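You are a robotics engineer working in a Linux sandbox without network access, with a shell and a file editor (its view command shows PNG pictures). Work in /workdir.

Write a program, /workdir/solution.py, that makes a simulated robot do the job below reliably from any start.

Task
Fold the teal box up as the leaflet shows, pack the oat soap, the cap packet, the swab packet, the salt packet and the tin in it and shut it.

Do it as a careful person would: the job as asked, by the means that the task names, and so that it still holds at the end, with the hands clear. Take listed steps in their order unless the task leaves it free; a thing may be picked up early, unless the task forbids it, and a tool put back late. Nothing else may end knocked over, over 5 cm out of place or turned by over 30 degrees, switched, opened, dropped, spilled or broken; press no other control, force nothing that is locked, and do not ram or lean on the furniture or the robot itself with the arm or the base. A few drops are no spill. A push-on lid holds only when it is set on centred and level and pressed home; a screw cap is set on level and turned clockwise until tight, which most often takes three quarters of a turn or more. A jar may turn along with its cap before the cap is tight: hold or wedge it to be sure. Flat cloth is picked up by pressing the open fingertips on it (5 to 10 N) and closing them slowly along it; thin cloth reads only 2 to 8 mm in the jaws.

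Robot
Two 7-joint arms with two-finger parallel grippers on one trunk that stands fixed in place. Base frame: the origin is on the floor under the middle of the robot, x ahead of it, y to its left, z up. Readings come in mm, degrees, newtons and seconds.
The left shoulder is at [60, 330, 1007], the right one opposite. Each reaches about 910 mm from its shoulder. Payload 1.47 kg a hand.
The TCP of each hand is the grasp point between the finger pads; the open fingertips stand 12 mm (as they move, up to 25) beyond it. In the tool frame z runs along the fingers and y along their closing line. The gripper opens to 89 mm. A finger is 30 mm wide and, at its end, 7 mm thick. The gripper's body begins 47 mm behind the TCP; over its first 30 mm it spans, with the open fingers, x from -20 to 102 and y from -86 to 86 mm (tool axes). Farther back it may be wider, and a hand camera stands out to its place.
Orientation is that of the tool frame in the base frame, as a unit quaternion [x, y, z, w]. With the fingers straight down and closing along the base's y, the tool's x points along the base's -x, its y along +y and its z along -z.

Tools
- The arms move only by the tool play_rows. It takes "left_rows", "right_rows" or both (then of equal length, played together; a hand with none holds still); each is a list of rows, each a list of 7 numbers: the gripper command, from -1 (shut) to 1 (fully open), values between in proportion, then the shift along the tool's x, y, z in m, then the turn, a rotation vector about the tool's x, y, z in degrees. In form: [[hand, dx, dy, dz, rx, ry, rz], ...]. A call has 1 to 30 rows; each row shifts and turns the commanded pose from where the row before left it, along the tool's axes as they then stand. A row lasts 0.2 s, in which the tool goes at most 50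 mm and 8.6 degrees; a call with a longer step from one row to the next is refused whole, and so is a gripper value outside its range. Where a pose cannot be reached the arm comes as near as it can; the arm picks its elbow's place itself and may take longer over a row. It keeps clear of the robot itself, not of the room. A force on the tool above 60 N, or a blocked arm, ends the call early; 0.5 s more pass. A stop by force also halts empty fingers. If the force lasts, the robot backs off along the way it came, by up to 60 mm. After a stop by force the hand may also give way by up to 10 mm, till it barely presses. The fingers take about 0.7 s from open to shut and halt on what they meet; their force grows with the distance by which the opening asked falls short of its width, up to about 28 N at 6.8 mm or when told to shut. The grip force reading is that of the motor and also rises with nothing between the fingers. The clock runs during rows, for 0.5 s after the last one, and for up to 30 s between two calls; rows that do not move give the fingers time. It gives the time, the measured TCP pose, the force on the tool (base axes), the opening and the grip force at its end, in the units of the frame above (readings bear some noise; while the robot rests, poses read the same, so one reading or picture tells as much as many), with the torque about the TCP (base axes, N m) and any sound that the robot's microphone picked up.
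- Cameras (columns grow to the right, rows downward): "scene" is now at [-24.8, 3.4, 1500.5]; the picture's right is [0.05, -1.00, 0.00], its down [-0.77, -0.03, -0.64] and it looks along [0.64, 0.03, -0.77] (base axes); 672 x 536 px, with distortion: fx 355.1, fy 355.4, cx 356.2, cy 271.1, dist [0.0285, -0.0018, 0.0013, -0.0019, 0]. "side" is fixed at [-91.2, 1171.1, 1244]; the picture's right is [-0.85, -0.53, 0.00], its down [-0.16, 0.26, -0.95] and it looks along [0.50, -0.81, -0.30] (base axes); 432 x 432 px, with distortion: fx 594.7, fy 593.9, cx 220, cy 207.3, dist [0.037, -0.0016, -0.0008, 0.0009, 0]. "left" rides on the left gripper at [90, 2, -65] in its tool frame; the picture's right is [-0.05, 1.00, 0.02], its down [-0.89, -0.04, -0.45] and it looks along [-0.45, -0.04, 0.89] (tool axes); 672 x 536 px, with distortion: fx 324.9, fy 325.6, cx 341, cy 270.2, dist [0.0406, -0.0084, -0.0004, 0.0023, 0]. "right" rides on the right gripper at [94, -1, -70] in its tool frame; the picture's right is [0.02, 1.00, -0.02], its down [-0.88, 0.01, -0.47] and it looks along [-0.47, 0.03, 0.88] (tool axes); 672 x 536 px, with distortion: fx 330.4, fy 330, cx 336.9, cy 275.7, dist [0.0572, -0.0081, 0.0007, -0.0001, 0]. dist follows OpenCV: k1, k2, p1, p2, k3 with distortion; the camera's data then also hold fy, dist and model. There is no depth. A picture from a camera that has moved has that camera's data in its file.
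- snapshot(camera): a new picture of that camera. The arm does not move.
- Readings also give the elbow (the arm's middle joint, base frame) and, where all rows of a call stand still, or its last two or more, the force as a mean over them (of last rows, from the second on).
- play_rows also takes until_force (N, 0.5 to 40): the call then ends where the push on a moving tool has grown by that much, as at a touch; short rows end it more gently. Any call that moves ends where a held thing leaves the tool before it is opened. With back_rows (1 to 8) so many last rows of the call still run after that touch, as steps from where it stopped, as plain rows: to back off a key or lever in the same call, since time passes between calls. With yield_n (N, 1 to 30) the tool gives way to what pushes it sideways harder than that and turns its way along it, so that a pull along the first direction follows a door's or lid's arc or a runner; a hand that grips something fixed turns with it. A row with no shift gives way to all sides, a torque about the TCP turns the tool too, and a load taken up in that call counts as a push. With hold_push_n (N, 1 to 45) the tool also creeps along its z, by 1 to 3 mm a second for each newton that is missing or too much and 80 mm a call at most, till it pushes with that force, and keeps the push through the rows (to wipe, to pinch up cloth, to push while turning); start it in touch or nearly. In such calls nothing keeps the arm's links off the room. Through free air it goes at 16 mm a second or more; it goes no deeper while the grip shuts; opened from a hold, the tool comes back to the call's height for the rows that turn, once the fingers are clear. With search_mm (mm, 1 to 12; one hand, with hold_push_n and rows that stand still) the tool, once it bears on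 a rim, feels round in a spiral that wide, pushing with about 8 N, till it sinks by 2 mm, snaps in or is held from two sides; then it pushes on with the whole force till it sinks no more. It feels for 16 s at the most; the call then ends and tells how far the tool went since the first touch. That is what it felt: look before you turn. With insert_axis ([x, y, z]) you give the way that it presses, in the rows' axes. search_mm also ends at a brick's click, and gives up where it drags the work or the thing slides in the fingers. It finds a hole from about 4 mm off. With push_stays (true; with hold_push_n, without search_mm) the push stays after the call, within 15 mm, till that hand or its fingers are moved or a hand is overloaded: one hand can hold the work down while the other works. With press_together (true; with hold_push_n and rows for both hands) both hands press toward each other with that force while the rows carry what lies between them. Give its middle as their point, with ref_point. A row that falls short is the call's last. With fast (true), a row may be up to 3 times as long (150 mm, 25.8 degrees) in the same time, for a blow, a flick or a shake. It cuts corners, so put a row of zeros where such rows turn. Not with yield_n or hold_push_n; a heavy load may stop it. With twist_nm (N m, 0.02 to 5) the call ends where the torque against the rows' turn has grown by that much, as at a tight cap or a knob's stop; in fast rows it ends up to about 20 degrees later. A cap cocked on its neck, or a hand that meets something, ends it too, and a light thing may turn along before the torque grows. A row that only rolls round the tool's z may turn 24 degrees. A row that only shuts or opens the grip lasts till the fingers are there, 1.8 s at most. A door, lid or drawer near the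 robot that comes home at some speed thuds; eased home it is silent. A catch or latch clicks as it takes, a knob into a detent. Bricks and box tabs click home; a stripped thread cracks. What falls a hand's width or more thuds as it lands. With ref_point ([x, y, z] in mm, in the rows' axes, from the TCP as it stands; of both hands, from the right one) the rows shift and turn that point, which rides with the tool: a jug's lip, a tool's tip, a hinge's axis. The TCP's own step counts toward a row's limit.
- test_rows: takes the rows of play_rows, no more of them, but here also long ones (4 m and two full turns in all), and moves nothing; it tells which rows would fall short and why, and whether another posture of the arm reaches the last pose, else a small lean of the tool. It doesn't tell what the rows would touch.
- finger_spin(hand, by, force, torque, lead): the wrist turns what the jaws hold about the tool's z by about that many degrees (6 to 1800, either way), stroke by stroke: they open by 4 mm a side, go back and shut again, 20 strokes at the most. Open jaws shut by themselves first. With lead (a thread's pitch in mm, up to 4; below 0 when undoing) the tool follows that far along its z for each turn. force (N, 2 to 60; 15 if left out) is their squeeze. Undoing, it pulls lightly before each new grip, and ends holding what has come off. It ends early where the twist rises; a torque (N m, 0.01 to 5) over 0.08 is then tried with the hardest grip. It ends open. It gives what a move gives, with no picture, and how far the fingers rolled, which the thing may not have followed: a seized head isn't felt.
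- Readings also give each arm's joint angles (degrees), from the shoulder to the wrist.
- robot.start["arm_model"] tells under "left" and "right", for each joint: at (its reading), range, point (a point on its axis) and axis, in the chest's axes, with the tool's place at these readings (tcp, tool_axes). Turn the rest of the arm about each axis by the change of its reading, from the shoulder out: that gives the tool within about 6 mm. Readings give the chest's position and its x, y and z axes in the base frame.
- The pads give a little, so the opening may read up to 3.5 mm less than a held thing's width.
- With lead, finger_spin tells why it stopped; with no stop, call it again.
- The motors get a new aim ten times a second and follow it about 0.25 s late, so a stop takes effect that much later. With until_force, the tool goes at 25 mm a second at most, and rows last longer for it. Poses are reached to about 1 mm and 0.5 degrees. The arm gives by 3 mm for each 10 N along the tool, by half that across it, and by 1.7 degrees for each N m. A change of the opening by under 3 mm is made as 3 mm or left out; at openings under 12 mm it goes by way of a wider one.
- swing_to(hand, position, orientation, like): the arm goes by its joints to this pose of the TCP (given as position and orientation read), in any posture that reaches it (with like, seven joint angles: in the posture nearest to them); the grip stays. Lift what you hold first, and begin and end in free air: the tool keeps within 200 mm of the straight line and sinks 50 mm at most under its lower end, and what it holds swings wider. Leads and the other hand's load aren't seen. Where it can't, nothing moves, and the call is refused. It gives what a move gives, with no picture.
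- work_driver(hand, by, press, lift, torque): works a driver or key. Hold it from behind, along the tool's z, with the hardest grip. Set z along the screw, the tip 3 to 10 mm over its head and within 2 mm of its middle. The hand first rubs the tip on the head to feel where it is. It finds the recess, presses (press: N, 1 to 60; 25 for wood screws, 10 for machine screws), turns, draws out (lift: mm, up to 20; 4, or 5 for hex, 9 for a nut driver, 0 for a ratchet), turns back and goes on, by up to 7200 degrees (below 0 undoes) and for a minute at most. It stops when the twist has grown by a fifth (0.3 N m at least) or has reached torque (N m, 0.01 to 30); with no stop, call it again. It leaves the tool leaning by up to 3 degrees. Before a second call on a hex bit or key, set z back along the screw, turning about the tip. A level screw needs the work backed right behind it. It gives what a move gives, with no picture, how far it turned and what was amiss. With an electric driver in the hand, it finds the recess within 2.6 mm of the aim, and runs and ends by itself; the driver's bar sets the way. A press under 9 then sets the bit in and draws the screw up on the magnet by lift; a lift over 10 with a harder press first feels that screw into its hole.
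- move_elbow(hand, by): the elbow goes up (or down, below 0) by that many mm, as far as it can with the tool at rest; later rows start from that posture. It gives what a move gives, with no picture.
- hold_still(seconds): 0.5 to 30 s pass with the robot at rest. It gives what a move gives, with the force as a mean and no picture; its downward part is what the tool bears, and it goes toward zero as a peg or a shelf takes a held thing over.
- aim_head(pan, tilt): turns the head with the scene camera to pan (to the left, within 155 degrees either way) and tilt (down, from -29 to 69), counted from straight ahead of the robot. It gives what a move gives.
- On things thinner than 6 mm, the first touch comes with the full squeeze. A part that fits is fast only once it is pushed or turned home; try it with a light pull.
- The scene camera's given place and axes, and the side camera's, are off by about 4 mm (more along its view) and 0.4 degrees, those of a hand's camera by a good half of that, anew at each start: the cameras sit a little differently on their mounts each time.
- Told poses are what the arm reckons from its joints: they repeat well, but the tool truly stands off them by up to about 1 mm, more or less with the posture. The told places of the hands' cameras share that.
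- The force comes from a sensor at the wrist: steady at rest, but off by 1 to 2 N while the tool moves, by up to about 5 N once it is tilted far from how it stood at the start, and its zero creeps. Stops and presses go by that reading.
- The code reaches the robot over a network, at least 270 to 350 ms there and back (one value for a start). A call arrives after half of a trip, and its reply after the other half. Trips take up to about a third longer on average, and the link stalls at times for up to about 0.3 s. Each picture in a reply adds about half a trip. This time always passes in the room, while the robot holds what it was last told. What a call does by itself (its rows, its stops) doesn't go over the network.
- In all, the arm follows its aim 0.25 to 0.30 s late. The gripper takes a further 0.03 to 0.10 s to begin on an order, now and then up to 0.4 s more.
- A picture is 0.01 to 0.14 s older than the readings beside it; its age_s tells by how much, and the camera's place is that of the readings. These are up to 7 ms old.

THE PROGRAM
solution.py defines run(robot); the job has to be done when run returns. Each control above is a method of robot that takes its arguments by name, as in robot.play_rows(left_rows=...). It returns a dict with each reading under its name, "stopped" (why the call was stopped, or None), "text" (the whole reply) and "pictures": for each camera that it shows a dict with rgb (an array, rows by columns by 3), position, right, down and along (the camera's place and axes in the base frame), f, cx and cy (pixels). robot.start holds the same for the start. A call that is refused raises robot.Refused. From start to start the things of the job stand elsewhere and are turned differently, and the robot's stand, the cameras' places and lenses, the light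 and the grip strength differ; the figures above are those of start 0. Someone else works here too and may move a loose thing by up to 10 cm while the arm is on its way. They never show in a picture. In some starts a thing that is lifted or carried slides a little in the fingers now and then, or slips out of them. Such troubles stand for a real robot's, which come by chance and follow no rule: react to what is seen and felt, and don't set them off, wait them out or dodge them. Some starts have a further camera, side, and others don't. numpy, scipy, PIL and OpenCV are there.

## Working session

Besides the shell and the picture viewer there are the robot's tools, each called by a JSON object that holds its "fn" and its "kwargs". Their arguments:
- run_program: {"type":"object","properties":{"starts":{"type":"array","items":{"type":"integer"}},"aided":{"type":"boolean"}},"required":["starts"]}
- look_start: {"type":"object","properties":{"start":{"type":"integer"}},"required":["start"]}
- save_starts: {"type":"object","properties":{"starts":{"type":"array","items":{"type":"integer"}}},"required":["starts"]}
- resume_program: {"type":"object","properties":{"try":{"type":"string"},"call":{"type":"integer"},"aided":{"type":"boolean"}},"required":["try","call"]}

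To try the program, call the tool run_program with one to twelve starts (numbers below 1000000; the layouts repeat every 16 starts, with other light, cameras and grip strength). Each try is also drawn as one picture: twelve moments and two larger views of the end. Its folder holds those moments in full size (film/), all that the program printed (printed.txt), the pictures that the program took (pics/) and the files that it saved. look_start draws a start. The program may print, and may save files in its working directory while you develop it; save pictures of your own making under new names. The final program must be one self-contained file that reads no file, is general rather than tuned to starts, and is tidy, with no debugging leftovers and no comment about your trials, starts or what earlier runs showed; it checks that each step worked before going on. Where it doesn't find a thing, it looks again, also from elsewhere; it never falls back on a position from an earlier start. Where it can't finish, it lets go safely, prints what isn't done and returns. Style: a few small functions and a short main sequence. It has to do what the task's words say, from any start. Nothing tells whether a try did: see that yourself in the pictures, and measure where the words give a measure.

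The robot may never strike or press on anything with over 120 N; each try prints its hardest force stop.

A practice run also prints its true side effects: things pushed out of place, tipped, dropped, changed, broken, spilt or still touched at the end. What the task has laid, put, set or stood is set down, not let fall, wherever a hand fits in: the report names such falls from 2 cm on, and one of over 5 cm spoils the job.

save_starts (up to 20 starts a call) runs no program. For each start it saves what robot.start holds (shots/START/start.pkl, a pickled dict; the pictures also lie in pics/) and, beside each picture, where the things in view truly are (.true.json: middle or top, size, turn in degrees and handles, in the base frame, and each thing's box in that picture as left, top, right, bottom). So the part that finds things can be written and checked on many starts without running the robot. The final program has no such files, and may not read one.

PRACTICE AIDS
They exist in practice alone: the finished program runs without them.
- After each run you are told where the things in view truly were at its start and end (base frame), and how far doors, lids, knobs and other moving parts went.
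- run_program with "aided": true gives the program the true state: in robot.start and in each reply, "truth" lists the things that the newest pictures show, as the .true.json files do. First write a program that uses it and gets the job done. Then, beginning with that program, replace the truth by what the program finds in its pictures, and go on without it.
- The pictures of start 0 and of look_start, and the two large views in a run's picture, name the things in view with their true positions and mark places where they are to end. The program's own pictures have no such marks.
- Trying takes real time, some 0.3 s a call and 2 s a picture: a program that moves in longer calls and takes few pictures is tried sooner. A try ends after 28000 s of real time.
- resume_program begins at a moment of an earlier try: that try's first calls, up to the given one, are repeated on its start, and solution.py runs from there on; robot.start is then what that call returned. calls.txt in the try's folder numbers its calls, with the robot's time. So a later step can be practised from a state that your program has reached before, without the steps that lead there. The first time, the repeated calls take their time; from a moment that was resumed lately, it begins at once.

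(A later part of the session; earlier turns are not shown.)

```bash
cd /workdir && cat src/6_pack.py src/7_main.py dev/shim.py build.sh; cat dev/det.sh dev/last.sh
```

```text
# ---------------------------------------------------------------- picking and placing

Site = namedtuple('Site', 'table sides leaflet places')

# Where each thing goes in the box: x, y, and whether the jaws take it by its ends.
SLOTS = {'cap packet': (-35, 50, False), 'tin': (36, 50, False), 'swab packet': (0, -28, False),
         'oat soap': (-48, -26, True), 'salt packet': (47, -26, True)}


def hand_shape(gap):
    """Points on the edges of the hand and its camera, in the tool frame."""
    finger, knuckle = gap / 2, 52 + .38 * gap
    flank = vec((15, finger + 7, 24), (15, finger + 12, 14), (15, finger + 12, -13), (15, knuckle, -36),
                (22, knuckle, -65), (45, 40, -85), (40, 40, -260))
    flank = np.vstack([flank, flank[::-1] * (-1, 1, 1)])
    camera = vec((30, 23, -60), (110, 23, -58), (121, 23, -80), (40, 23, -110))
    return rim([shape * (1, side, 1) for shape in (flank, camera) for side in (1, -1)], 8)[0]


def search_table(box, site):
    """Rough places of all the things, from the head's camera."""
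    for arm in box.rig.arms:
        arm.park()
    scene = box.rig.look('scene')
    hidden = scene.cover([site.leaflet.world(LEAFLET), site.leaflet.world(LEAFLET * (1.25, 1, 0))])
    grid = site.table.grid(np.arange(6, 600, 3), np.arange(site.sides[0] + 20, site.sides[1] - 20, 3))
    return find_things(scene, grid, hidden)


def look_down_at(rig, place):
    """The arm on that side, and its camera's view of the place from above."""
    arm, other = rig.arms[::1 if place[1] > 0 else -1]
    other.park()
    offset = (place - arm.shoulder)[:2]
    heading = bearing(offset) + arm.side * np.interp(np.linalg.norm(offset), (350, 550), (80, 0))
    arm.settle(Pose(place + 400 * UP, tool(heading, LENS_TILT, heading + 180), LENS))
    arm.follow(arm.moved(gap=89))
    return arm, rig.look(arm.name)


def likely_places(box, site, name):
    yield site.places[name]
    yield search_table(box, site)[name]
    yield from site.table.grid((110, 270), np.arange(-500, 501, 200)).reshape(-1, 3)


def find_thing(box, site, name):
    """The arm that is over the thing, the thing and its neighbours."""
    for place in likely_places(box, site, name):
        for _ in range(2):
            arm, view = look_down_at(box.rig, place)
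            thing = spot_thing(view, name, place, 170)
            if thing.score < .58:
                break
            if np.linalg.norm(thing.frame.origin - place) < 50:
                others = [spot_thing(view, other, at, 80) for other, at in site.places.items()
                          if other != name and np.linalg.norm(at - place) < 200]
                site.places[name] = thing.frame.origin
                return arm, thing, [other for other in others if other.score > .4]
            place = thing.frame.origin
    raise Trouble(f'the {name} is nowhere to be seen')


def obstacles(box, site, others):
    faces = [site.leaflet.world(LEAFLET * (1, share, 1)) for share in np.linspace(.04, 1, 13)]
    faces += [site.leaflet.world([(0, y, 0), (154, y, 261), (193, y, 0)]) for y in (-170, 170)]
    faces += [other.frame.world(rectangle(other.length, other.width) + z * UP) for other in others for z in (8, 19)]
    walls = rim(box_faces(box.angles), 5)[0]
    return KDTree(np.vstack([rim(faces, 5)[0], box.frame.world(walls[walls[:, 2] > 5])]))


def choose_grasp(arm, thing, around):
    """The best grasp and the width that it meets: upright and as the slot asks, if room and reach allow."""
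    options = []
    for quarter in range(0, 360, 15 if thing.name == 'tin' else 90):
        ends = quarter % 180 == 90 and thing.length > thing.width
        width = thing.length if ends else thing.width
        heading, gap = thing.frame.yaw + quarter, min(width + 22, 89)
        if abs(nearest(heading - bearing(thing.frame.origin - arm.shoulder) + 10 * arm.side, 0)) > 160:
            continue
        shape = hand_shape(gap)
        for pitch in range(-35, 31, 5):
            turn = tool(heading, pitch, heading)
            grasp = Pose(thing.frame.origin + (4 + (6, 15) @ abs(ray(pitch))) * UP, turn,
                         (finger_length(width) - 6) * UP, gap)
            tcp = grasp.point - turn.apply(grasp.at)
            if arm.stretch(tcp, turn) > 633:
                continue
            swept = np.vstack([tcp + turn.apply(shape - rise * UP) for rise in range(0, 280, 40)])
            room = min(30, around.query(swept, distance_upper_bound=30)[0].min())
            awry = abs(pitch) + 20 * (ends != SLOTS[thing.name][2])
            twist = np.degrees((turn * arm.turn.inv()).magnitude())
            cost = awry + 6 * max(0, 15 - room) + 6 * max(0, width - 72) - room / 10 + twist / 200
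            options.append((cost, grasp, width, awry, room))
    if not options:
        raise Trouble(f'the {thing.name} is out of reach')
    return min(options, key=lambda option: option[0])[1:]


def pick_up(arm, thing, grasp, width):
    shaft = -grasp.turn.apply(UP)
    arm.follow(*[grasp._replace(point=grasp.point + shaft * rise / shaft[2], pace=FAST) for rise in (280, 150, 55)])
    again = spot_thing(arm.rig.look(arm.name), thing.name, thing.frame.origin, 70)
    if again.score < .45 or np.linalg.norm(again.frame.origin - thing.frame.origin) > 18:
        raise Trouble(f'the {thing.name} has moved')
    arm.feel_to(grasp)
    for gap in np.arange(width - 4, width - 15, -3.5):
        arm.follow(arm.moved(gap=gap), dwell=.8)
        if abs(arm.read('finger_gap') - width) < 10 and arm.read('finger_gap') > gap + 1.5:
            return
    raise Trouble(f'the jaws missed the {thing.name}')


def carry(box, site, arm, goal):
    """Take what the hand holds to a pose, as low as the box allows, and set it down there."""
    start = arm.where(goal.at)
    back = site.table.axes[:, 0] * min(0, 200 - site.table.local(start)[0])    # away from the leaflet
    walls = box.frame.world(rim(box_faces(box.angles), 10)[0])
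    passed = KDTree(vec(*blend([start, start + back, goal.point], 30))[:, :2]).query(walls[:, :2])[0] < 110
    level = np.max(walls[passed, 2], initial=site.table.origin[2] + THING_HEIGHT) + 35
    rise = (level - start[2]) * UP
    arm.follow(arm.moved(15 * UP), arm.moved(rise, pace=30), arm.moved(rise + back, pace=30),
               goal._replace(point=vec(*goal.point[:2], level), gap=arm.gap, pace=30))
    if level > goal.point[2] + 80:
        arm.follow(goal._replace(point=goal.point + 75 * UP, gap=arm.gap, pace=30))
    arm.rig.look(arm.name)
    arm.follow(goal._replace(point=goal.point - 6 * UP, gap=arm.gap), until_force=3)
    note('down', arm.where(goal.at) - goal.point, arm.force(), arm.read('finger_gap'))


def let_go(arm, height):
    arm.follow(arm.moved(gap=min(89, arm.read('finger_gap') + 9)), dwell=.8)
    arm.follow(arm.moved(60 * UP), arm.moved(max(60, height - arm.tcp[2]) * UP, pace=FAST))


def outside(frame, points, x, ys):
    """How far points lie outside the strip up to x and between the ys of a frame."""
    local = frame.local(points)
    return np.hypot(np.maximum(abs(local[..., 0]) - x, 0), local[..., 1] - np.clip(local[..., 1], *ys))


def leeway(box, station, points):
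    """How far points are from the blank's way to the station and from the work there."""
    swept = [outside(frame, points, 150, (-215, 370)) for frame in between(box.frame, station)]
    return np.min([*swept, outside(station, points, 180, (-250, 400))], 0)


def spare_spot(box, site, station, arm, name):
    spots = site.table.grid(np.arange(70, 260, 10), np.arange(site.sides[0] + 70, site.sides[1] - 70, 10))
    spots = spots.reshape(-1, 3)
    reach = np.linalg.norm((spots - arm.shoulder)[:, :2], axis=1)
    apart = np.min([np.linalg.norm(spots - at, axis=1) for other, at in site.places.items() if other != name], 0)
    free = (leeway(box, station, spots) > 70) & (300 < reach) & (reach < 690)
    costs = np.linalg.norm(spots - site.places[name], axis=1) + 10 * np.maximum(0, 130 - apart) + 1e4 * ~free
    return spots[np.argmin(costs)]


def in_slot(box, thing):
    askew = 0 if thing.name == 'tin' else nearest(thing.frame.yaw - box.frame.yaw - 90, 0,
                                                  180 if thing.length > thing.width else 90)
    return np.all(abs(box.frame.local(thing.frame.origin)[:2] - SLOTS[thing.name][:2]) < 8) and abs(askew) < 10


def shift_thing(box, site, name, station=None):
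    """Move a thing until it is seen to be in its slot or, given a station, clear of that."""
    for _ in range(7):
        arm, thing, others = find_thing(box, site, name)
        note('found', name, round(thing.score, 2), thing.frame.origin - T[name]['centre'] if T else '', box.frame.local(thing.frame.origin), round(thing.frame.yaw - box.frame.yaw))
        if not station and outside(box.frame, thing.frame.origin, 83, (-88, 86)) < 30:
            box.locate()
        if leeway(box, station, thing.frame.origin) > 50 if station else in_slot(box, thing):
            return
        grasp, width, awry, room = choose_grasp(arm, thing, obstacles(box, site, others))
        note('grasp', round(width), awry, round(room))
        if station or awry:
            spot = spare_spot(box, site, station or box.frame, arm, name)
            goal = grasp._replace(point=grasp.point + spot - thing.frame.origin)
        else:
            x, y, by_ends = SLOTS[name]
            goal = box.pose((x, y, 11), tool(0 if by_ends else -90), grasp.at)
        try:
            pick_up(arm, thing, grasp, width)
            note('gripped', arm.read('finger_gap'), arm.read('grasp_force'))
            carry(box, site, arm, goal)
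        except Trouble as trouble:
            note(f'Trying again: {trouble}.', box.frame.local(arm.where(grasp.at)))
        site.places[name] = vec(*arm.where(grasp.at)[:2], site.table.origin[2])
        let_go(arm, site.table.origin[2] + 260)
    raise Trouble(f'the {name} could not be put in its place')


# ---------------------------------------------------------------- the job

def find_blank(view):
    origin, yaw, _ = find_box(view, Frame(DESK_HEIGHT * UP), {})
    rough = Frame(origin, nearest(yaw, 0, 180), 1 if -90 <= yaw < 90 else -1)
    return align([view], [tealness(view)], rough, box_faces({}), find_height=True)[0]


def survey(rig):
    """Find the blank, take the table's height by touch, and tune the cameras on the blank."""
    for arm in rig.arms:
        arm.park()
    rig.reply = rig.robot.aim_head(pan=0, tilt=52)
    blank, views = find_blank(rig.look('scene')), []
    middle = np.minimum(blank.world((0, 75, 390)), (560, 1e4, 1e4))
    for arm in rig.arms:
        for heading in 90 * arm.side, -90 * arm.side:
            arm.follow(Pose(middle + (0, heading, 0), tool(heading), LENS, 89, FAST))
            views.append(rig.look(arm.name))
        if arm is rig.right:
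            arm.follow(Pose(blank.origin + 45 * UP, tool(90), pace=FAST))
            if not arm.follow(arm.moved(-80 * UP, pace=3), until_force=3):
                raise Trouble('the fingers did not reach the table')
            note('touch', arm.where(), arm.force())
            blank.origin[2] = arm.where()[2] - CARD / 2
            arm.follow(arm.moved(10 * UP), arm.moved(200 * UP, pace=FAST))
        arm.park()
    scene = rig.look('scene')
    blank, agreeing = align([scene, *views], [*map(tealness, [scene, *views])], blank, box_faces({}),
                            rig.camera_errors.values())
    table, sides = find_table(scene, views, blank.origin[2] - CARD / 2)
    box, site = Box(rig, blank), Site(table, sides, find_leaflet(scene, table), {})
    site.places.update(search_table(box, site))
    return box, site


def work_place(box, site):
    """Along the table's edge, between the arms, with the near panels overhanging."""
    start = site.table.moved((108, 0, 0))
    return start.moved((0, -120 * box.frame.flip - start.origin[1], CARD / 2))._replace(flip=box.frame.flip)


def plan(box, site):
    """The steps of the job, in the leaflet's order."""
    station = work_place(box, site)
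    return [*[(shift_thing, site, name, station) for name in KINDS],
            (Box.overlook,), (fold_up, 'near side'), (draw_near, station), (fold_up, 'far side'),
            *[(fold_ear, f'{side} {end} ear') for end in ('front', 'back') for side in ('near', 'far')],
            (square_side, 'far side'), (square_side, 'near side'), (crease_wall_top,), (roll_front,),
            (fold_up, 'far wing'), (fold_up, 'near wing'), (fold_up, 'flap'), (fold_back,),
            *[(shift_thing, site, name) for name in SLOTS], (Box.overlook,), (shut_lid,)]

# ===== dev shim
import pickle, traceback, sys, os
np.set_printoptions(suppress=True, precision=1, linewidth=250, legacy='1.25')
LOG = open('log.txt', 'w'); DET = open('detail.txt', 'w'); T = {}; REC = []; G = {}
def note(*a):
    for f in (LOG, DET): print(f"[{G['spy'].n} t{G['spy'].t:.0f}]", *a, file=f, flush=True)
def tname(name):
    far, near = ('right', 'left') if abs(T['teal box']['yaw']) < 90 else ('left', 'right')
    return 'teal box ' + name.replace('far', far).replace('near', near).replace('wing', 'lid wing').replace('flap', 'lid flap')
def tangles(): return {n: T[tname(n)]['now'] for n in PANELS if T and tname(n) in T}
AB = {'far side': 'fS', 'near side': 'nS', 'far front ear': 'fFE', 'near front ear': 'nFE', 'far back ear': 'fBE', 'near back ear': 'nBE', 'front wall': 'FW', 'wall top': 'WT', 'inner wall': 'IW', 'back wall': 'BW', 'lid': 'LID', 'far wing': 'fW', 'near wing': 'nW', 'flap': 'FL'}
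def tstr(fresh=False): return ' '.join(f"{AB[n]}={a:.0f}" + ('' if T[tname(n)]['n'] >= G['spy'].n - 3 else '?') for n, a in tangles().items() if abs(a) > 1.5 and T[tname(n)]['n'] >= G['spy'].n - 3 * (not fresh))
def terr(fr):
    if not T: return fr.origin, round(fr.yaw, 1)
    t = T['teal box']; return fr.local(vec(*t['centre']) + vec(*1.2 * ray(t['yaw'] + 90), 0)), round(nearest(t['yaw'] - fr.yaw, 0, 180), 1), t['tilt']
class Spy:
    def __init__(s, r): s.r, s.n, s.t, s.start, s.Refused = r, 0, 0, r.start, r.Refused; s.take(r.start)
    def take(s, rep):
        s.t = rep.get('t', s.t)
        for t in rep.get('truth', []): T[t['name']] = dict(t, n=s.n)
    def __getattr__(s, k):
        def call(**kw):
            rep = getattr(s.r, k)(**kw); s.n += 1; s.take(rep)
            who = [f.name for f in traceback.extract_stack()[:-1] if f.name not in ('follow', 'run', '<module>', 'call', '<listcomp>', '<lambda>')][-2:]
            if k == 'snapshot':
                p = dict(rep['pictures'][kw['camera']]); p['rgb'] = cv2.imencode('.png', p['rgb'])[1]
                REC.append(dict(n=s.n, who=who, cam=kw['camera'], pic=p, truth=dict(T), box=G.get('box') and (tuple(G['box'].frame), dict(G['box'].angles)), reply={a: b for a, b in G['rig'].reply.items() if a not in ('pictures', 'truth', 'text')}))
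                return rep
            extra = [l for l in rep['text'].split('\n') if not l.startswith(('t:', 'left_', 'right_', 'chest', 'head pan')) and 'joints allow' not in l and 'changed by as much' not in l]
            if extra and k == 'play_rows' and not ('until_force' in kw and rep['stopped']): note('  !!', who, ' '.join(extra)[:260])
            b = G.get('box'); o = ''
            for h in ('left', 'right'):
                if h + '_rows' in kw or kw.get('hand') == h:
                    p = rep[h + '_position'] + Rot.from_quat(rep[h + '_orientation']).apply(TIP); F = vec(*rep[h + '_force'])
                    if b: p, F = b.frame.local(p), F @ b.frame.axes
                    o += f" {h[0].upper()} {p} F{F} g{rep[h + '_finger_gap']:.0f} q{[round(q) for q in rep[h + '_joint angles']]}"
            if o: print(s.n, f't{s.t:.0f}', '/'.join(who), ' '.join(o.split()), tstr(True), terr(b.frame) if b and T else '', file=DET, flush=True)
            return rep
        return call
def run(robot):
    G['spy'] = robot = Spy(robot); G['rig'] = rig = Rig(robot)
    try:
        box, site = survey(rig); G['box'] = box
        note('survey', box.frame, terr(box.frame), site.table)
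        for f, *a in plan(box, site):
            note('=====', f.__name__, *[x for x in a if isinstance(x, str)]); f(box, *a)
        for arm in rig.arms: arm.park()
        note('END', tstr())
    except Exception: note(traceback.format_exc()[-700:], tstr())
    pickle.dump((REC, rig.camera_errors), open('rec.pkl', 'wb'))
#!/bin/bash
# build.sh [dev]
cd /workdir; cat src/*.py ${1:+dev/shim.py} > solution.py; python3 -m py_compile solution.py && wc -l solution.py
#!/bin/bash
# det.sh run from to [keep-regex]
awk -v a=$2 -v b=$3 '$1+0>=a && $1+0<=b' /workdir/runs/$1/detail.txt | python3 -c "
import sys,re
for l in sys.stdin:
    l=re.sub(r'\b([fn]?[A-Z]+)=(\S+) ',lambda m: m.group(0) if re.fullmatch('${4:-.*}',m.group(1)) else '',l)
    l=re.sub(r' t\d+ \w+/',' ',l).replace('(array(','').replace('),','')
    if not '$5': l=re.sub(r'q\[.*?\]','',l)
    print(' '.join(l.split())[:230])"
#!/bin/bash
cd /workdir/runs; for d in $(ls -d * | sort -n | tail -${1:-1}); do echo "== $d"; grep -v "changed by as much" $d/log.txt | cut -c1-330; done; date
```

```bash
cd /workdir && for s in 0 3 6 7 10 14; do echo "== $s"; grep -vE 'found|grasp|gripped|down |shift_thing|File|^ ' runs/063_start$s/log.txt | cut -c1-200; done
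```

```text
== 0
[19 t48] touch [585.3  24.3 744.5] [ 0.  -0.1  0.4]
[24 t55] survey Frame(origin=array([582.2,  25.1, 743.7]), yaw=27.037555746261987, flip=1) (array([ 1.1, -0.5,  0.3]), -0.0, 0) Frame(origin=array([341.9,  -7.5, 742.9]), yaw=-1.25, flip=1)
[87 t188] ===== overlook
[94 t197] locate 788 moved [ 0.4 -0.1] 0.2 err [ 0.7 -0.4  0.3] -0.3 0
[94 t197] ===== fold_up near side
[103 t213] locate 634 moved [-0.  0.] 0.0 err [-0.1  0.   0.3] -0.3 0
[113 t233] locate 333 moved [-0.3  0.2] -0.2 err [1.5 0.2 0.3] -0.1 0
[120 t252] measure near side 91.5 | nS=90 nFE=-23 nBE=-23 err [1.5 0.2 0.3] -0.1 0
[120 t252] ===== draw_near
[130 t266] locate 831 moved [0.3 0.2] 0.1 err [1.2 0.1 0.3] -0.2 0
[146 t304] locate 820 moved [-1.5 -0.5] -0.3 err [1.1 0.7 0.3] -0.4 0
[146 t304] ===== fold_up far side
[154 t321] locate 518 moved [ 0.7 -0.8] 0.1 err [0.4 1.5 0.3] -0.5 0
[165 t343] locate 400 moved [-1.8  0.1] -0.6 err [1.2 1.4 0.3] 0.1 0
[172 t362] measure far side 88.5 | fS=88 fFE=-16 fBE=-16 nS=84 nFE=-23 nBE=-23 err [1.2 1.4 0.3] 0.1 0
[172 t362] ===== fold_ear near front ear
[182 t392] measure near front ear 96.0 | fS=88 fBE=-16 nS=84 nFE=91 nBE=-23 err [2.2 1.4 0.3] 0.1 0
[182 t392] ===== fold_ear far front ear
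[191 t413] measure far front ear 93.0 | fS=79 fFE=83 fBE=-16 nS=84 nFE=91 nBE=-23 err [2.2 1.4 0.3] 0.1 0
[191 t413] ===== fold_ear near back ear
[202 t434] locate 622 moved [-0.3  1.6] 0.4 err [ 2.5 -0.2  0.3] -0.3 0
[211 t458] measure near back ear 99.0 | fS=79 fFE=83 nS=77 nFE=91 nBE=90 err [ 2.5 -0.2  0.3] -0.3 0
[211 t458] ===== fold_ear far back ear
[220 t482] measure far back ear 96.0 | fS=76 fFE=83 fBE=87 nS=77 nFE=91 nBE=90 err [ 2.5 -0.2  0.3] -0.3 0
[220 t482] ===== square_side far side
[228 t496] measure far side 87.0 | fS=89 fFE=83 fBE=87 nS=77 nFE=91 nBE=90 err [ 2.4 -0.2  0.3] 0.7 0
[228 t496] ===== square_side near side
[236 t510] measure near side 90.0 | fS=89 fFE=83 fBE=87 nS=91 nFE=91 nBE=90 err [ 2.4 -0.2  0.3] 0.7 0
[236 t510] ===== crease_wall_top
[246 t529] locate 456 moved [ 1.3 -0.2] 0.5 err [1.1 0.  0.3] 0.3 0
[276 t590] measure front wall 52.5 | fS=88 fFE=87 fBE=87 FW=52 WT=42 IW=31 nS=90 nFE=91 nBE=90 err [1.1 1.  0.3] -0.7 0
[276 t590] ===== roll_front
[287 t622] clicks 0
[291 t626] measure front wall 49.5 | fS=89 fFE=87 fBE=87 FW=48 WT=49 IW=50 nS=90 nFE=91 nBE=90 err [1.1 1.  0.3] -0.7 0
[291 t626] Traceback (most recent call last):
<run_path>.Trouble: the front wall sprang back too far
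== 3
[19 t47] touch [453.1 -67.3 750.9] [0.1 0.  0.1]
[24 t54] survey Frame(origin=array([446.9, -73.4, 750.1]), yaw=-20.97792626199079, flip=1) (array([-1. ,  1.3, -0.1]), -0.0, 0) Frame(origin=array([280.6,  14.7, 749.3]), yaw=3.0, flip=1)
[100 t221] ===== overlook
[107 t231] locate 718 moved [0.1 0.3] -0.0 err [-1.1  1.  -0.1] -0.0 0
[107 t231] ===== fold_up near side
[115 t247] locate 587 moved [-0.  -1.2] 0.0 err [-1.1  2.2 -0.1] -0.0 0
[126 t269] locate 389 moved [-0.1  0.7] -0.2 err [ 0.3  0.9 -0.1] 0.2 0
[133 t289] measure near side 91.5 | nS=90 nFE=-23 nBE=-23 err [-0.1  1.8 -0.1] 0.2 0
[133 t289] ===== draw_near
[143 t304] locate 762 moved [0.4 0.9] 0.2 err [-0.5  0.9 -0.1] -0.1 0
[159 t338] locate 773 moved [-0.  -0.9] 0.0 err [0.2 0.9 0.9] -0.0 0
[159 t338] ===== fold_up far side
[168 t356] locate 541 moved [ 0.6 -0.9] 0.1 err [-0.5  1.8 -0.1] -0.1 0
[180 t379] locate 428 moved [-0.4 -1.5] 0.1 err [-1.1  3.4 -0.1] -0.3 0
[187 t399] measure far side 100.5 | fS=88 fFE=-14 fBE=-14 nS=86 nFE=-23 nBE=-23 err [-1.1  3.4 -0.1] -0.3 0
[187 t399] ===== fold_ear near front ear
[197 t430] measure near front ear 90.0 | fS=88 fBE=-14 nS=86 nFE=88 nBE=-23 err [-1.1  3.4 -0.1] -0.3 0
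[197 t430] ===== fold_ear far front ear
[206 t453] measure far front ear 3.0 | fS=79 fFE=86 fBE=-14 nS=85 nFE=88 nBE=-23 err [-0.1  2.3 -0.1] -0.3 0
[206 t453] Traceback (most recent call last):
<run_path>.Trouble: the far front ear sprang back too far
== 6
[19 t46] touch [444.4  92.5 739.4] [ 0.2 -0.4  0.2]
[24 t54] survey Frame(origin=array([433.2,  94.8, 738.6]), yaw=-31.54813991264049, flip=-1) (array([ 2.3, -0.5,  0.4]), -0.5, 0) Frame(origin=array([284.9,  -6.2, 737.8]), yaw=-1.25, flip=1)
[89 t198] ===== overlook
[96 t207] locate 775 moved [ 1.3 -0.3] -0.2 err [ 1.  -0.2  0.4] -0.2 0
[96 t207] ===== fold_up near side
[104 t222] locate 625 moved [ 0.7 -0.1] 0.1 err [ 0.2 -0.1  0.4] -0.3 0
[116 t246] locate 266 moved [1.6 0.5] -0.5 err [ 0.8 -0.8  0.4] 0.1 0
[123 t265] measure near side 7.5 | nS=4 err [ 0.3 -1.7  0.4] 0.1 0
[123 t265] Traceback (most recent call last):
<run_path>.Trouble: the near side sprang back too far
== 7
[19 t46] touch [592.3  92.2 738.8] [ 0.2 -0.1  0.7]
[24 t54] survey Frame(origin=array([586.8,  94.3, 738. ]), yaw=-5.000447734903492, flip=1) (array([ 2.2,  1.1, -0. ]), 0.0, 0) Frame(origin=array([372.3,  35.8, 737.2]), yaw=5.5, flip=1)
[49 t112] Trying again: the tin has moved. [ -47.5 -262.6   64.1]
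[87 t191] Trying again: stopped in row 7 (left hand): the held thing left the tool; the commanded pose is now the measured one. [-223.6  386.8   53.3]
[125 t272] ===== overlook
[132 t282] locate 784 moved [1.6 0. ] 0.5 err [ 0.6  1.1 -0. ] -0.5 0
[132 t282] ===== fold_up near side
[141 t297] locate 656 moved [1.4 0.7] -0.5 err [-0.8  0.4 -0. ] 0.0 0
[152 t320] locate 291 moved [-0.5 -0.8] 0.8 err [ 1.7  1.4 -0. ] 0.2 0
[159 t339] measure near side 9.0 | nS=8 err [ 1.7  1.4 -0. ] 0.2 0
[159 t339] Traceback (most recent call last):
<run_path>.Trouble: the near side sprang back too far
== 10
[19 t46] touch [ 625.9 -177.6  746.7] [0.4 0.5 0.4]
[24 t53] survey Frame(origin=array([ 621. , -182.8,  745.9]), yaw=42.28895939979311, flip=1) (array([-0.1, -0.4, -0.9]), 0.7, 0) Frame(origin=array([451.6, -55.5, 745.1]), yaw=-7.0, flip=1)
[72 t158] Trying again: the oat soap has moved. [-258.8  -97.3   64. ]
[113 t245] ===== overlook
[120 t257] locate 624 moved [1.1 0.4] 0.8 err [-1.2 -0.7 -0.9] -0.1 0
[120 t257] ===== fold_up near side
[130 t279] locate 508 moved [ 1.  -1.1] -0.0 err [-2.2  0.3 -0.9] -0.1 0
[140 t299] locate 352 moved [-2.1  1. ] -0.9 err [-0.1 -0.7 -0.9] 0.8 0
[147 t319] measure near side 94.5 | nS=89 nFE=-19 nBE=-19 err [-0.1 -0.7 -0.9] 0.8 0
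[147 t319] ===== draw_near
[157 t338] locate 695 moved [ 0.3 -0.1] 0.9 err [-0.4 -0.6 -0.9] -0.1 0
[173 t379] locate 745 moved [-0.7 -0.6] 0.3 err [ 0.3  0.3 -0.9] -0.3 0
[173 t379] ===== fold_up far side
[182 t398] locate 488 moved [ 0.5 -0.7] 0.2 err [-0.1  1.1 -0.9] -0.5 0
[194 t421] locate 445 moved [-2.1  0.2] -0.8 err [ 1.   0.8 -0.9] 0.3 0
[201 t441] measure far side 96.0 | fS=88 fFE=-15 fBE=-14 nS=82 nFE=-19 nBE=-19 err [ 1.   0.8 -0.9] 0.3 0
[201 t441] ===== fold_ear near front ear
[211 t470] measure near front ear 94.5 | fS=88 fBE=-14 nS=83 nFE=91 nBE=-19 err [ 1.1 -0.2 -0.9] 0.3 0
[211 t470] ===== fold_ear far front ear
[220 t492] measure far front ear 96.0 | fS=77 fFE=83 fBE=-14 nS=82 nFE=91 nBE=-19 err [ 2.1 -0.1 -0.9] 0.3 0
[220 t492] ===== fold_ear near back ear
[231 t513] locate 574 moved [1.3 0.7] 0.7 err [ 0.8 -0.8 -0.9] -0.4 0
[240 t539] measure near back ear 3.0 | fS=77 fFE=83 nS=86 nFE=91 nBE=95 err [ 0.8 -0.8 -0.9] -0.4 0
[240 t539] Traceback (most recent call last):
<run_path>.Trouble: the near back ear sprang back too far
== 14
[19 t49] touch [ 548.2 -126.1  740.1] [-0.1  0.3  0.7]
[24 t55] survey Frame(origin=array([ 544.4, -125.3,  739.3]), yaw=2.694349998865919, flip=1) (array([-0.4,  0.6, -0.3]), 0.3, 0) Frame(origin=array([305.3, -32.1, 738.5]), yaw=-6.0, flip=1)
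[89 t212] ===== overlook
[96 t222] locate 846 moved [-0.2 -0.2] 0.0 err [-0.2  0.7 -0.3] 0.3 0
[96 t222] ===== fold_up near side
[105 t239] locate 664 moved [-0.2 -0.8] -0.2 err [-0.   1.6 -0.3] 0.5 0
[117 t263] locate 368 moved [0.2 1. ] -0.0 err [-0.2  0.6 -0.3] 0.5 0
[124 t282] measure near side 91.5 | nS=89 nFE=-21 nBE=-21 err [-0.2  0.6 -0.3] 0.5 0
[124 t282] ===== draw_near
[134 t298] locate 933 moved [0.6 0.1] 0.2 err [-0.8  0.5 -0.3] 0.3 0
[150 t332] locate 949 moved [-0.7  0.5] -0.0 err [ 0.   0.2 -0.3] 0.0 0
[150 t332] ===== fold_up far side
[158 t349] locate 506 moved [-0.9 -0.6] -0.1 err [ 0.9  0.8 -0.3] 0.2 0
[169 t371] locate 399 moved [-0.1 -0.2] -0.0 err [ 0.9  2.  -0.3] 0.2 0
[176 t392] measure far side 90.0 | fS=89 fFE=-18 fBE=-18 nS=86 nFE=-21 nBE=-21 err [ 0.9  2.  -0.3] 0.2 0
[176 t392] ===== fold_ear near front ear
[186 t423] measure near front ear 88.5 | fS=89 fBE=-18 nS=87 nFE=92 nBE=-21 err [ 0.9  2.  -0.3] 0.2 0
[186 t423] ===== fold_ear far front ear
[195 t446] measure far front ear 91.5 | fS=80 fFE=84 fBE=-18 nS=86 nFE=92 nBE=-21 err [ 0.9  2.  -0.3] 0.2 0
[195 t446] ===== fold_ear near back ear
[205 t464] locate 680 moved [0.5 2.5] -0.1 err [ 0.4 -0.6 -0.3] 0.2 0
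[214 t490] measure near back ear 96.0 | fS=80 fFE=84 nS=77 nFE=92 nBE=89 err [ 0.4 -0.6 -0.3] 0.2 0
[214 t490] ===== fold_ear far back ear
[223 t513] measure far back ear 97.5 | fS=77 fFE=84 fBE=89 nS=77 nFE=92 nBE=89 err [ 1.4 -0.5 -0.3] 0.2 0
[223 t513] ===== square_side far side
[231 t526] measure far side 85.5 | fS=90 fFE=84 fBE=89 nS=77 nFE=92 nBE=89 err [ 1.4 -0.5 -0.3] 0.2 0
[231 t526] ===== square_side near side
[239 t541] measure near side 90.0 | fS=90 fFE=84 fBE=89 nS=90 nFE=92 nBE=89 err [ 1.4 -0.5 -0.3] 0.2 0
[239 t541] ===== crease_wall_top
[249 t559] locate 471 moved [ 1.  -1.7] 0.3 err [ 0.4  1.3 -0.3] -0.0 0
[274 t613] measure front wall 52.5 | fS=87 fFE=86 fBE=89 FW=52 WT=36 IW=31 nS=90 nFE=92 nBE=89 err [ 0.3  2.3 -0.3] -0.0 0
[274 t613] ===== roll_front
[285 t646] clicks 0
[289 t650] measure front wall 48.0 | fS=90 fFE=88 fBE=89 FW=47 WT=36 IW=62 nS=90 nFE=92 nBE=89 err [ 0.3  2.3 -0.3] -0.0 0
[289 t650] Traceback (most recent call last):
<run_path>.Trouble: the front wall sprang back too far
```

```bash
cd /workdir && dev/det.sh 063_start6 99 118 'nS|nFE|nBE'; echo; dev/det.sh 063_start7 136 153 'nS|nFE|nBE'; echo; dev/det.sh 063_start0 99 114 'nS|nFE|nBE'; echo;  dev/det.sh 063_start14 101 118 'nS|nFE|nBE'
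```

```text
99 visit R [46.1 41.1 88. ] F[ 0.2 -0.8 0.3] g0 [ 1. , -0.2, 0.4] -0.2, 0)
100 feel_to R [45.5 41.4 11.8] F[ 0.1 -0.9 0.5] g0 [ 1. , -0.2, 0.4] -0.2, 0)
101 bear R [46.4 42.3 9. ] F[-1.7 0.6 26.1] g0 [ 1. , -0.2, 0.4] -0.2, 0)
105 visit L [-157.7 20.8 81.3] F[0.1 0.1 0. ] g0 [ 0.2, -0.1, 0.4] -0.3, 0)
106 feel_to L [-158.7 20.8 4.5] F[ 0.1 -0.2 -0.1] g0 [ 0.2, -0.1, 0.4] -0.3, 0)
107 prise L [-157.7 20.4 -0.1] F[-0.1 0.1 2.3] g0 [ 0.2, -0.1, 0.4] -0.3, 0)
108 prise L [-157.6 20.4 -0.1] F[-0.8 -0.8 5.9] g0 [ 0.2, -0.1, 0.4] -0.3, 0)
109 bear L [-153. 20.6 -0.1] F[-1.3 0.1 2.8] g0 [ 0.2, -0.1, 0.4] -0.3, 0)
110 bear L [-152.6 20.7 0.1] F[-7.3 0.6 5.7] g0 [ 0.2, -0.1, 0.4] -0.3, 0)
111 bear L [-152.4 20.5 0.2] F[-10.9 -1. 5.7] g0 [ 0.2, -0.1, 0.4] -0.3, 0)
112 prise L [-115. 20.3 48.5] F[-0.1 -0.1 0. ] g0 nS=4 [ 2.5, -0.3, 0.4] -0.3, 0)
113 prise L [-165.9 21.1 10.6] F[ 0.5 -0.1 0.2] g0 nS=4 [ 2.5, -0.3, 0.4] -0.3, 0)
117 push_over L [-63.1 -20.5 17.2] F[ 0.4 -0.1 0.2] g0 nS=4 [ 0.3, -1.7, 0.4] 0.1, 0)
118 push_over L [-63.1 -20.5 17.2] F[ 0.2 -0.1 -0.1] g0 nS=4 [ 0.3, -1.7, 0.4] 0.1, 0)

136 feel_to L [43.6 41.3 11.9] F[ 0. -0.1 0.5] g0 [ 0.6, 1.1, -0. ] -0.5, 0)
137 bear L [41.3 42.3 5.5] F[-2.1 -0.1 21.2] g0 [ 0.6, 1.1, -0. ] -0.5, 0)
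138 bear L [41.2 42.4 5.3] F[-0.5 -0.3 31.3] g0 [ 0.6, 1.1, -0. ] -0.5, 0)
142 visit R [-157.7 21.3 80.2] F[-0.2 -0.3 0.3] g0 [-0.8, 0.4, -0. ] 0.0, 0)
143 feel_to R [-157.1 21.2 3.1] F[-0.3 -0.4 0.2] g0 [-0.8, 0.4, -0. ] 0.0, 0)
144 prise R [-156.9 21.6 -0.8] F[-0.6 -0.4 2.2] g0 [-0.8, 0.4, -0. ] 0.0, 0)
145 prise R [-156.8 21.7 -0.9] F[-1.4 -0.6 6.6] g0 [-0.8, 0.4, -0. ] 0.0, 0)
146 bear R [-153.3 20.2 -0.8] F[-5. 0.2 5. ] g0 [-0.8, 0.4, -0. ] 0.0, 0)
147 bear R [-153. 20. -0.6] F[-10.5 0.5 5.3] g0 [-0.8, 0.4, -0. ] 0.0, 0)
148 prise R [-116.2 18.7 46. ] F[-0.2 -0.5 0.4] g0 nS=6 [ 2.2, 0.7, -0. ] 1.0, 0)
149 prise R [-164.4 21.1 9.1] F[-0.5 -0.3 0.2] g0 nS=6 [ 1.2, 0.6, -0. ] 1.0, 0)
153 push_over R [-61.6 -20.8 15.8] F[-0.3 -0.4 0.4] g0 nS=8 [ 2.7, 1.5, -0. ] 0.2, 0)

99 bear L [45. 42.8 7.7] F[-0. -1.3 22.6] g0 [ 0.7, -0.4, 0.3] -0.3, 0)
100 bear L [44.9 42.8 7.6] F[-1.1 0. 31.6] g0 [-0.2, 0. , 0.3] -0.3, 0)
104 visit R [-157.6 22. 80. ] F[ 0.1 -0.2 0.2] g0 [ 0.8, -0.5, 0.3] -0.3, 0)
105 feel_to R [-157.4 21.7 3.1] F[ 0.2 -0.1 0.2] g0 [ 0.8, -0.5, 0.3] -0.3, 0)
106 prise R [-157.5 22.2 -0.2] F[-0.3 -0.3 2.7] g0 [ 0.8, -0.5, 0.3] -0.3, 0)
107 bear R [-152.8 22. -0.2] F[-1.9 0.3 3.3] g0 [ 0.8, -0.5, 0.3] -0.3, 0)
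108 bear R [-151.9 21.3 -0.1] F[-9.8 -0.3 5.4] g0 [ 0.8, -0.5, 0.3] -0.3, 0)
109 prise R [-116. 21.5 50.9] F[-3.8 -0. 6.6] g0 nS=71 [1.2, 0.4, 0.3] -0.3, 0)
110 prise R [-164.8 21.9 10. ] F[ 0.3 -0.1 0.4] g0 nS=35 [1.2, 0.4, 0.3] -0.3, 0)
114 push_over R [-61.9 -19.9 19.4] F[-4.4 -0. 6.9] g0 nS=153 nFE=-39 nBE=-39 [1.5, 0.2, 0.3] -0.1, 0)

101 bear L [43.5 42.7 7.9] F[ 0.8 -0.7 22. ] g0 [-0.2, 0.7, -0.3] 0.3, 0)
102 bear L [43.3 42.8 7.9] F[-0.2 -1.2 30.2] g0 [-0.2, 0.7, -0.3] 0.3, 0)
106 visit R [-158. 20.2 81. ] F[-0.6 -0.3 0.1] g0 [-0. , 1.6, -0.3] 0.5, 0)
107 feel_to R [-158.7 20.4 4. ] F[-0.1 -0.2 0.4] g0 [-0. , 1.6, -0.3] 0.5, 0)
108 prise R [-158.2 20.7 -0.2] F[-0.1 -0.7 2.2] g0 [-0. , 1.6, -0.3] 0.5, 0)
109 prise R [-158.2 20.7 -0.3] F[ 0.2 -1.9 6.7] g0 [-0. , 1.6, -0.3] 0.5, 0)
110 bear R [-153.1 18.6 -0.4] F[-1.4 0.2 3.4] g0 [-0. , 1.6, -0.3] 0.5, 0)
111 bear R [-152.5 18.5 -0.4] F[-8.5 0.5 5.4] g0 [-0. , 1.6, -0.3] 0.5, 0)
112 bear R [-152.4 18.4 -0.3] F[-12.1 0.3 7.8] g0 [-0. , 1.6, -0.3] 0.5, 0)
113 prise R [-116.8 18.7 50.8] F[-4.3 -1.8 6.5] g0 nS=70 [-0. , 1.6, -0.3] 0.5, 0)
114 prise R [-165.9 20.6 10. ] F[-0.3 -0.2 0.5] g0 nS=34 [-0. , 1.6, -0.3] 0.5, 0)
118 push_over R [-63.1 -20.9 19.7] F[-5. -0.2 7.1] g0 nS=152 nFE=-36 nBE=-36 [-0.2, 0.6, -0.3] 0.5, 0)
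```

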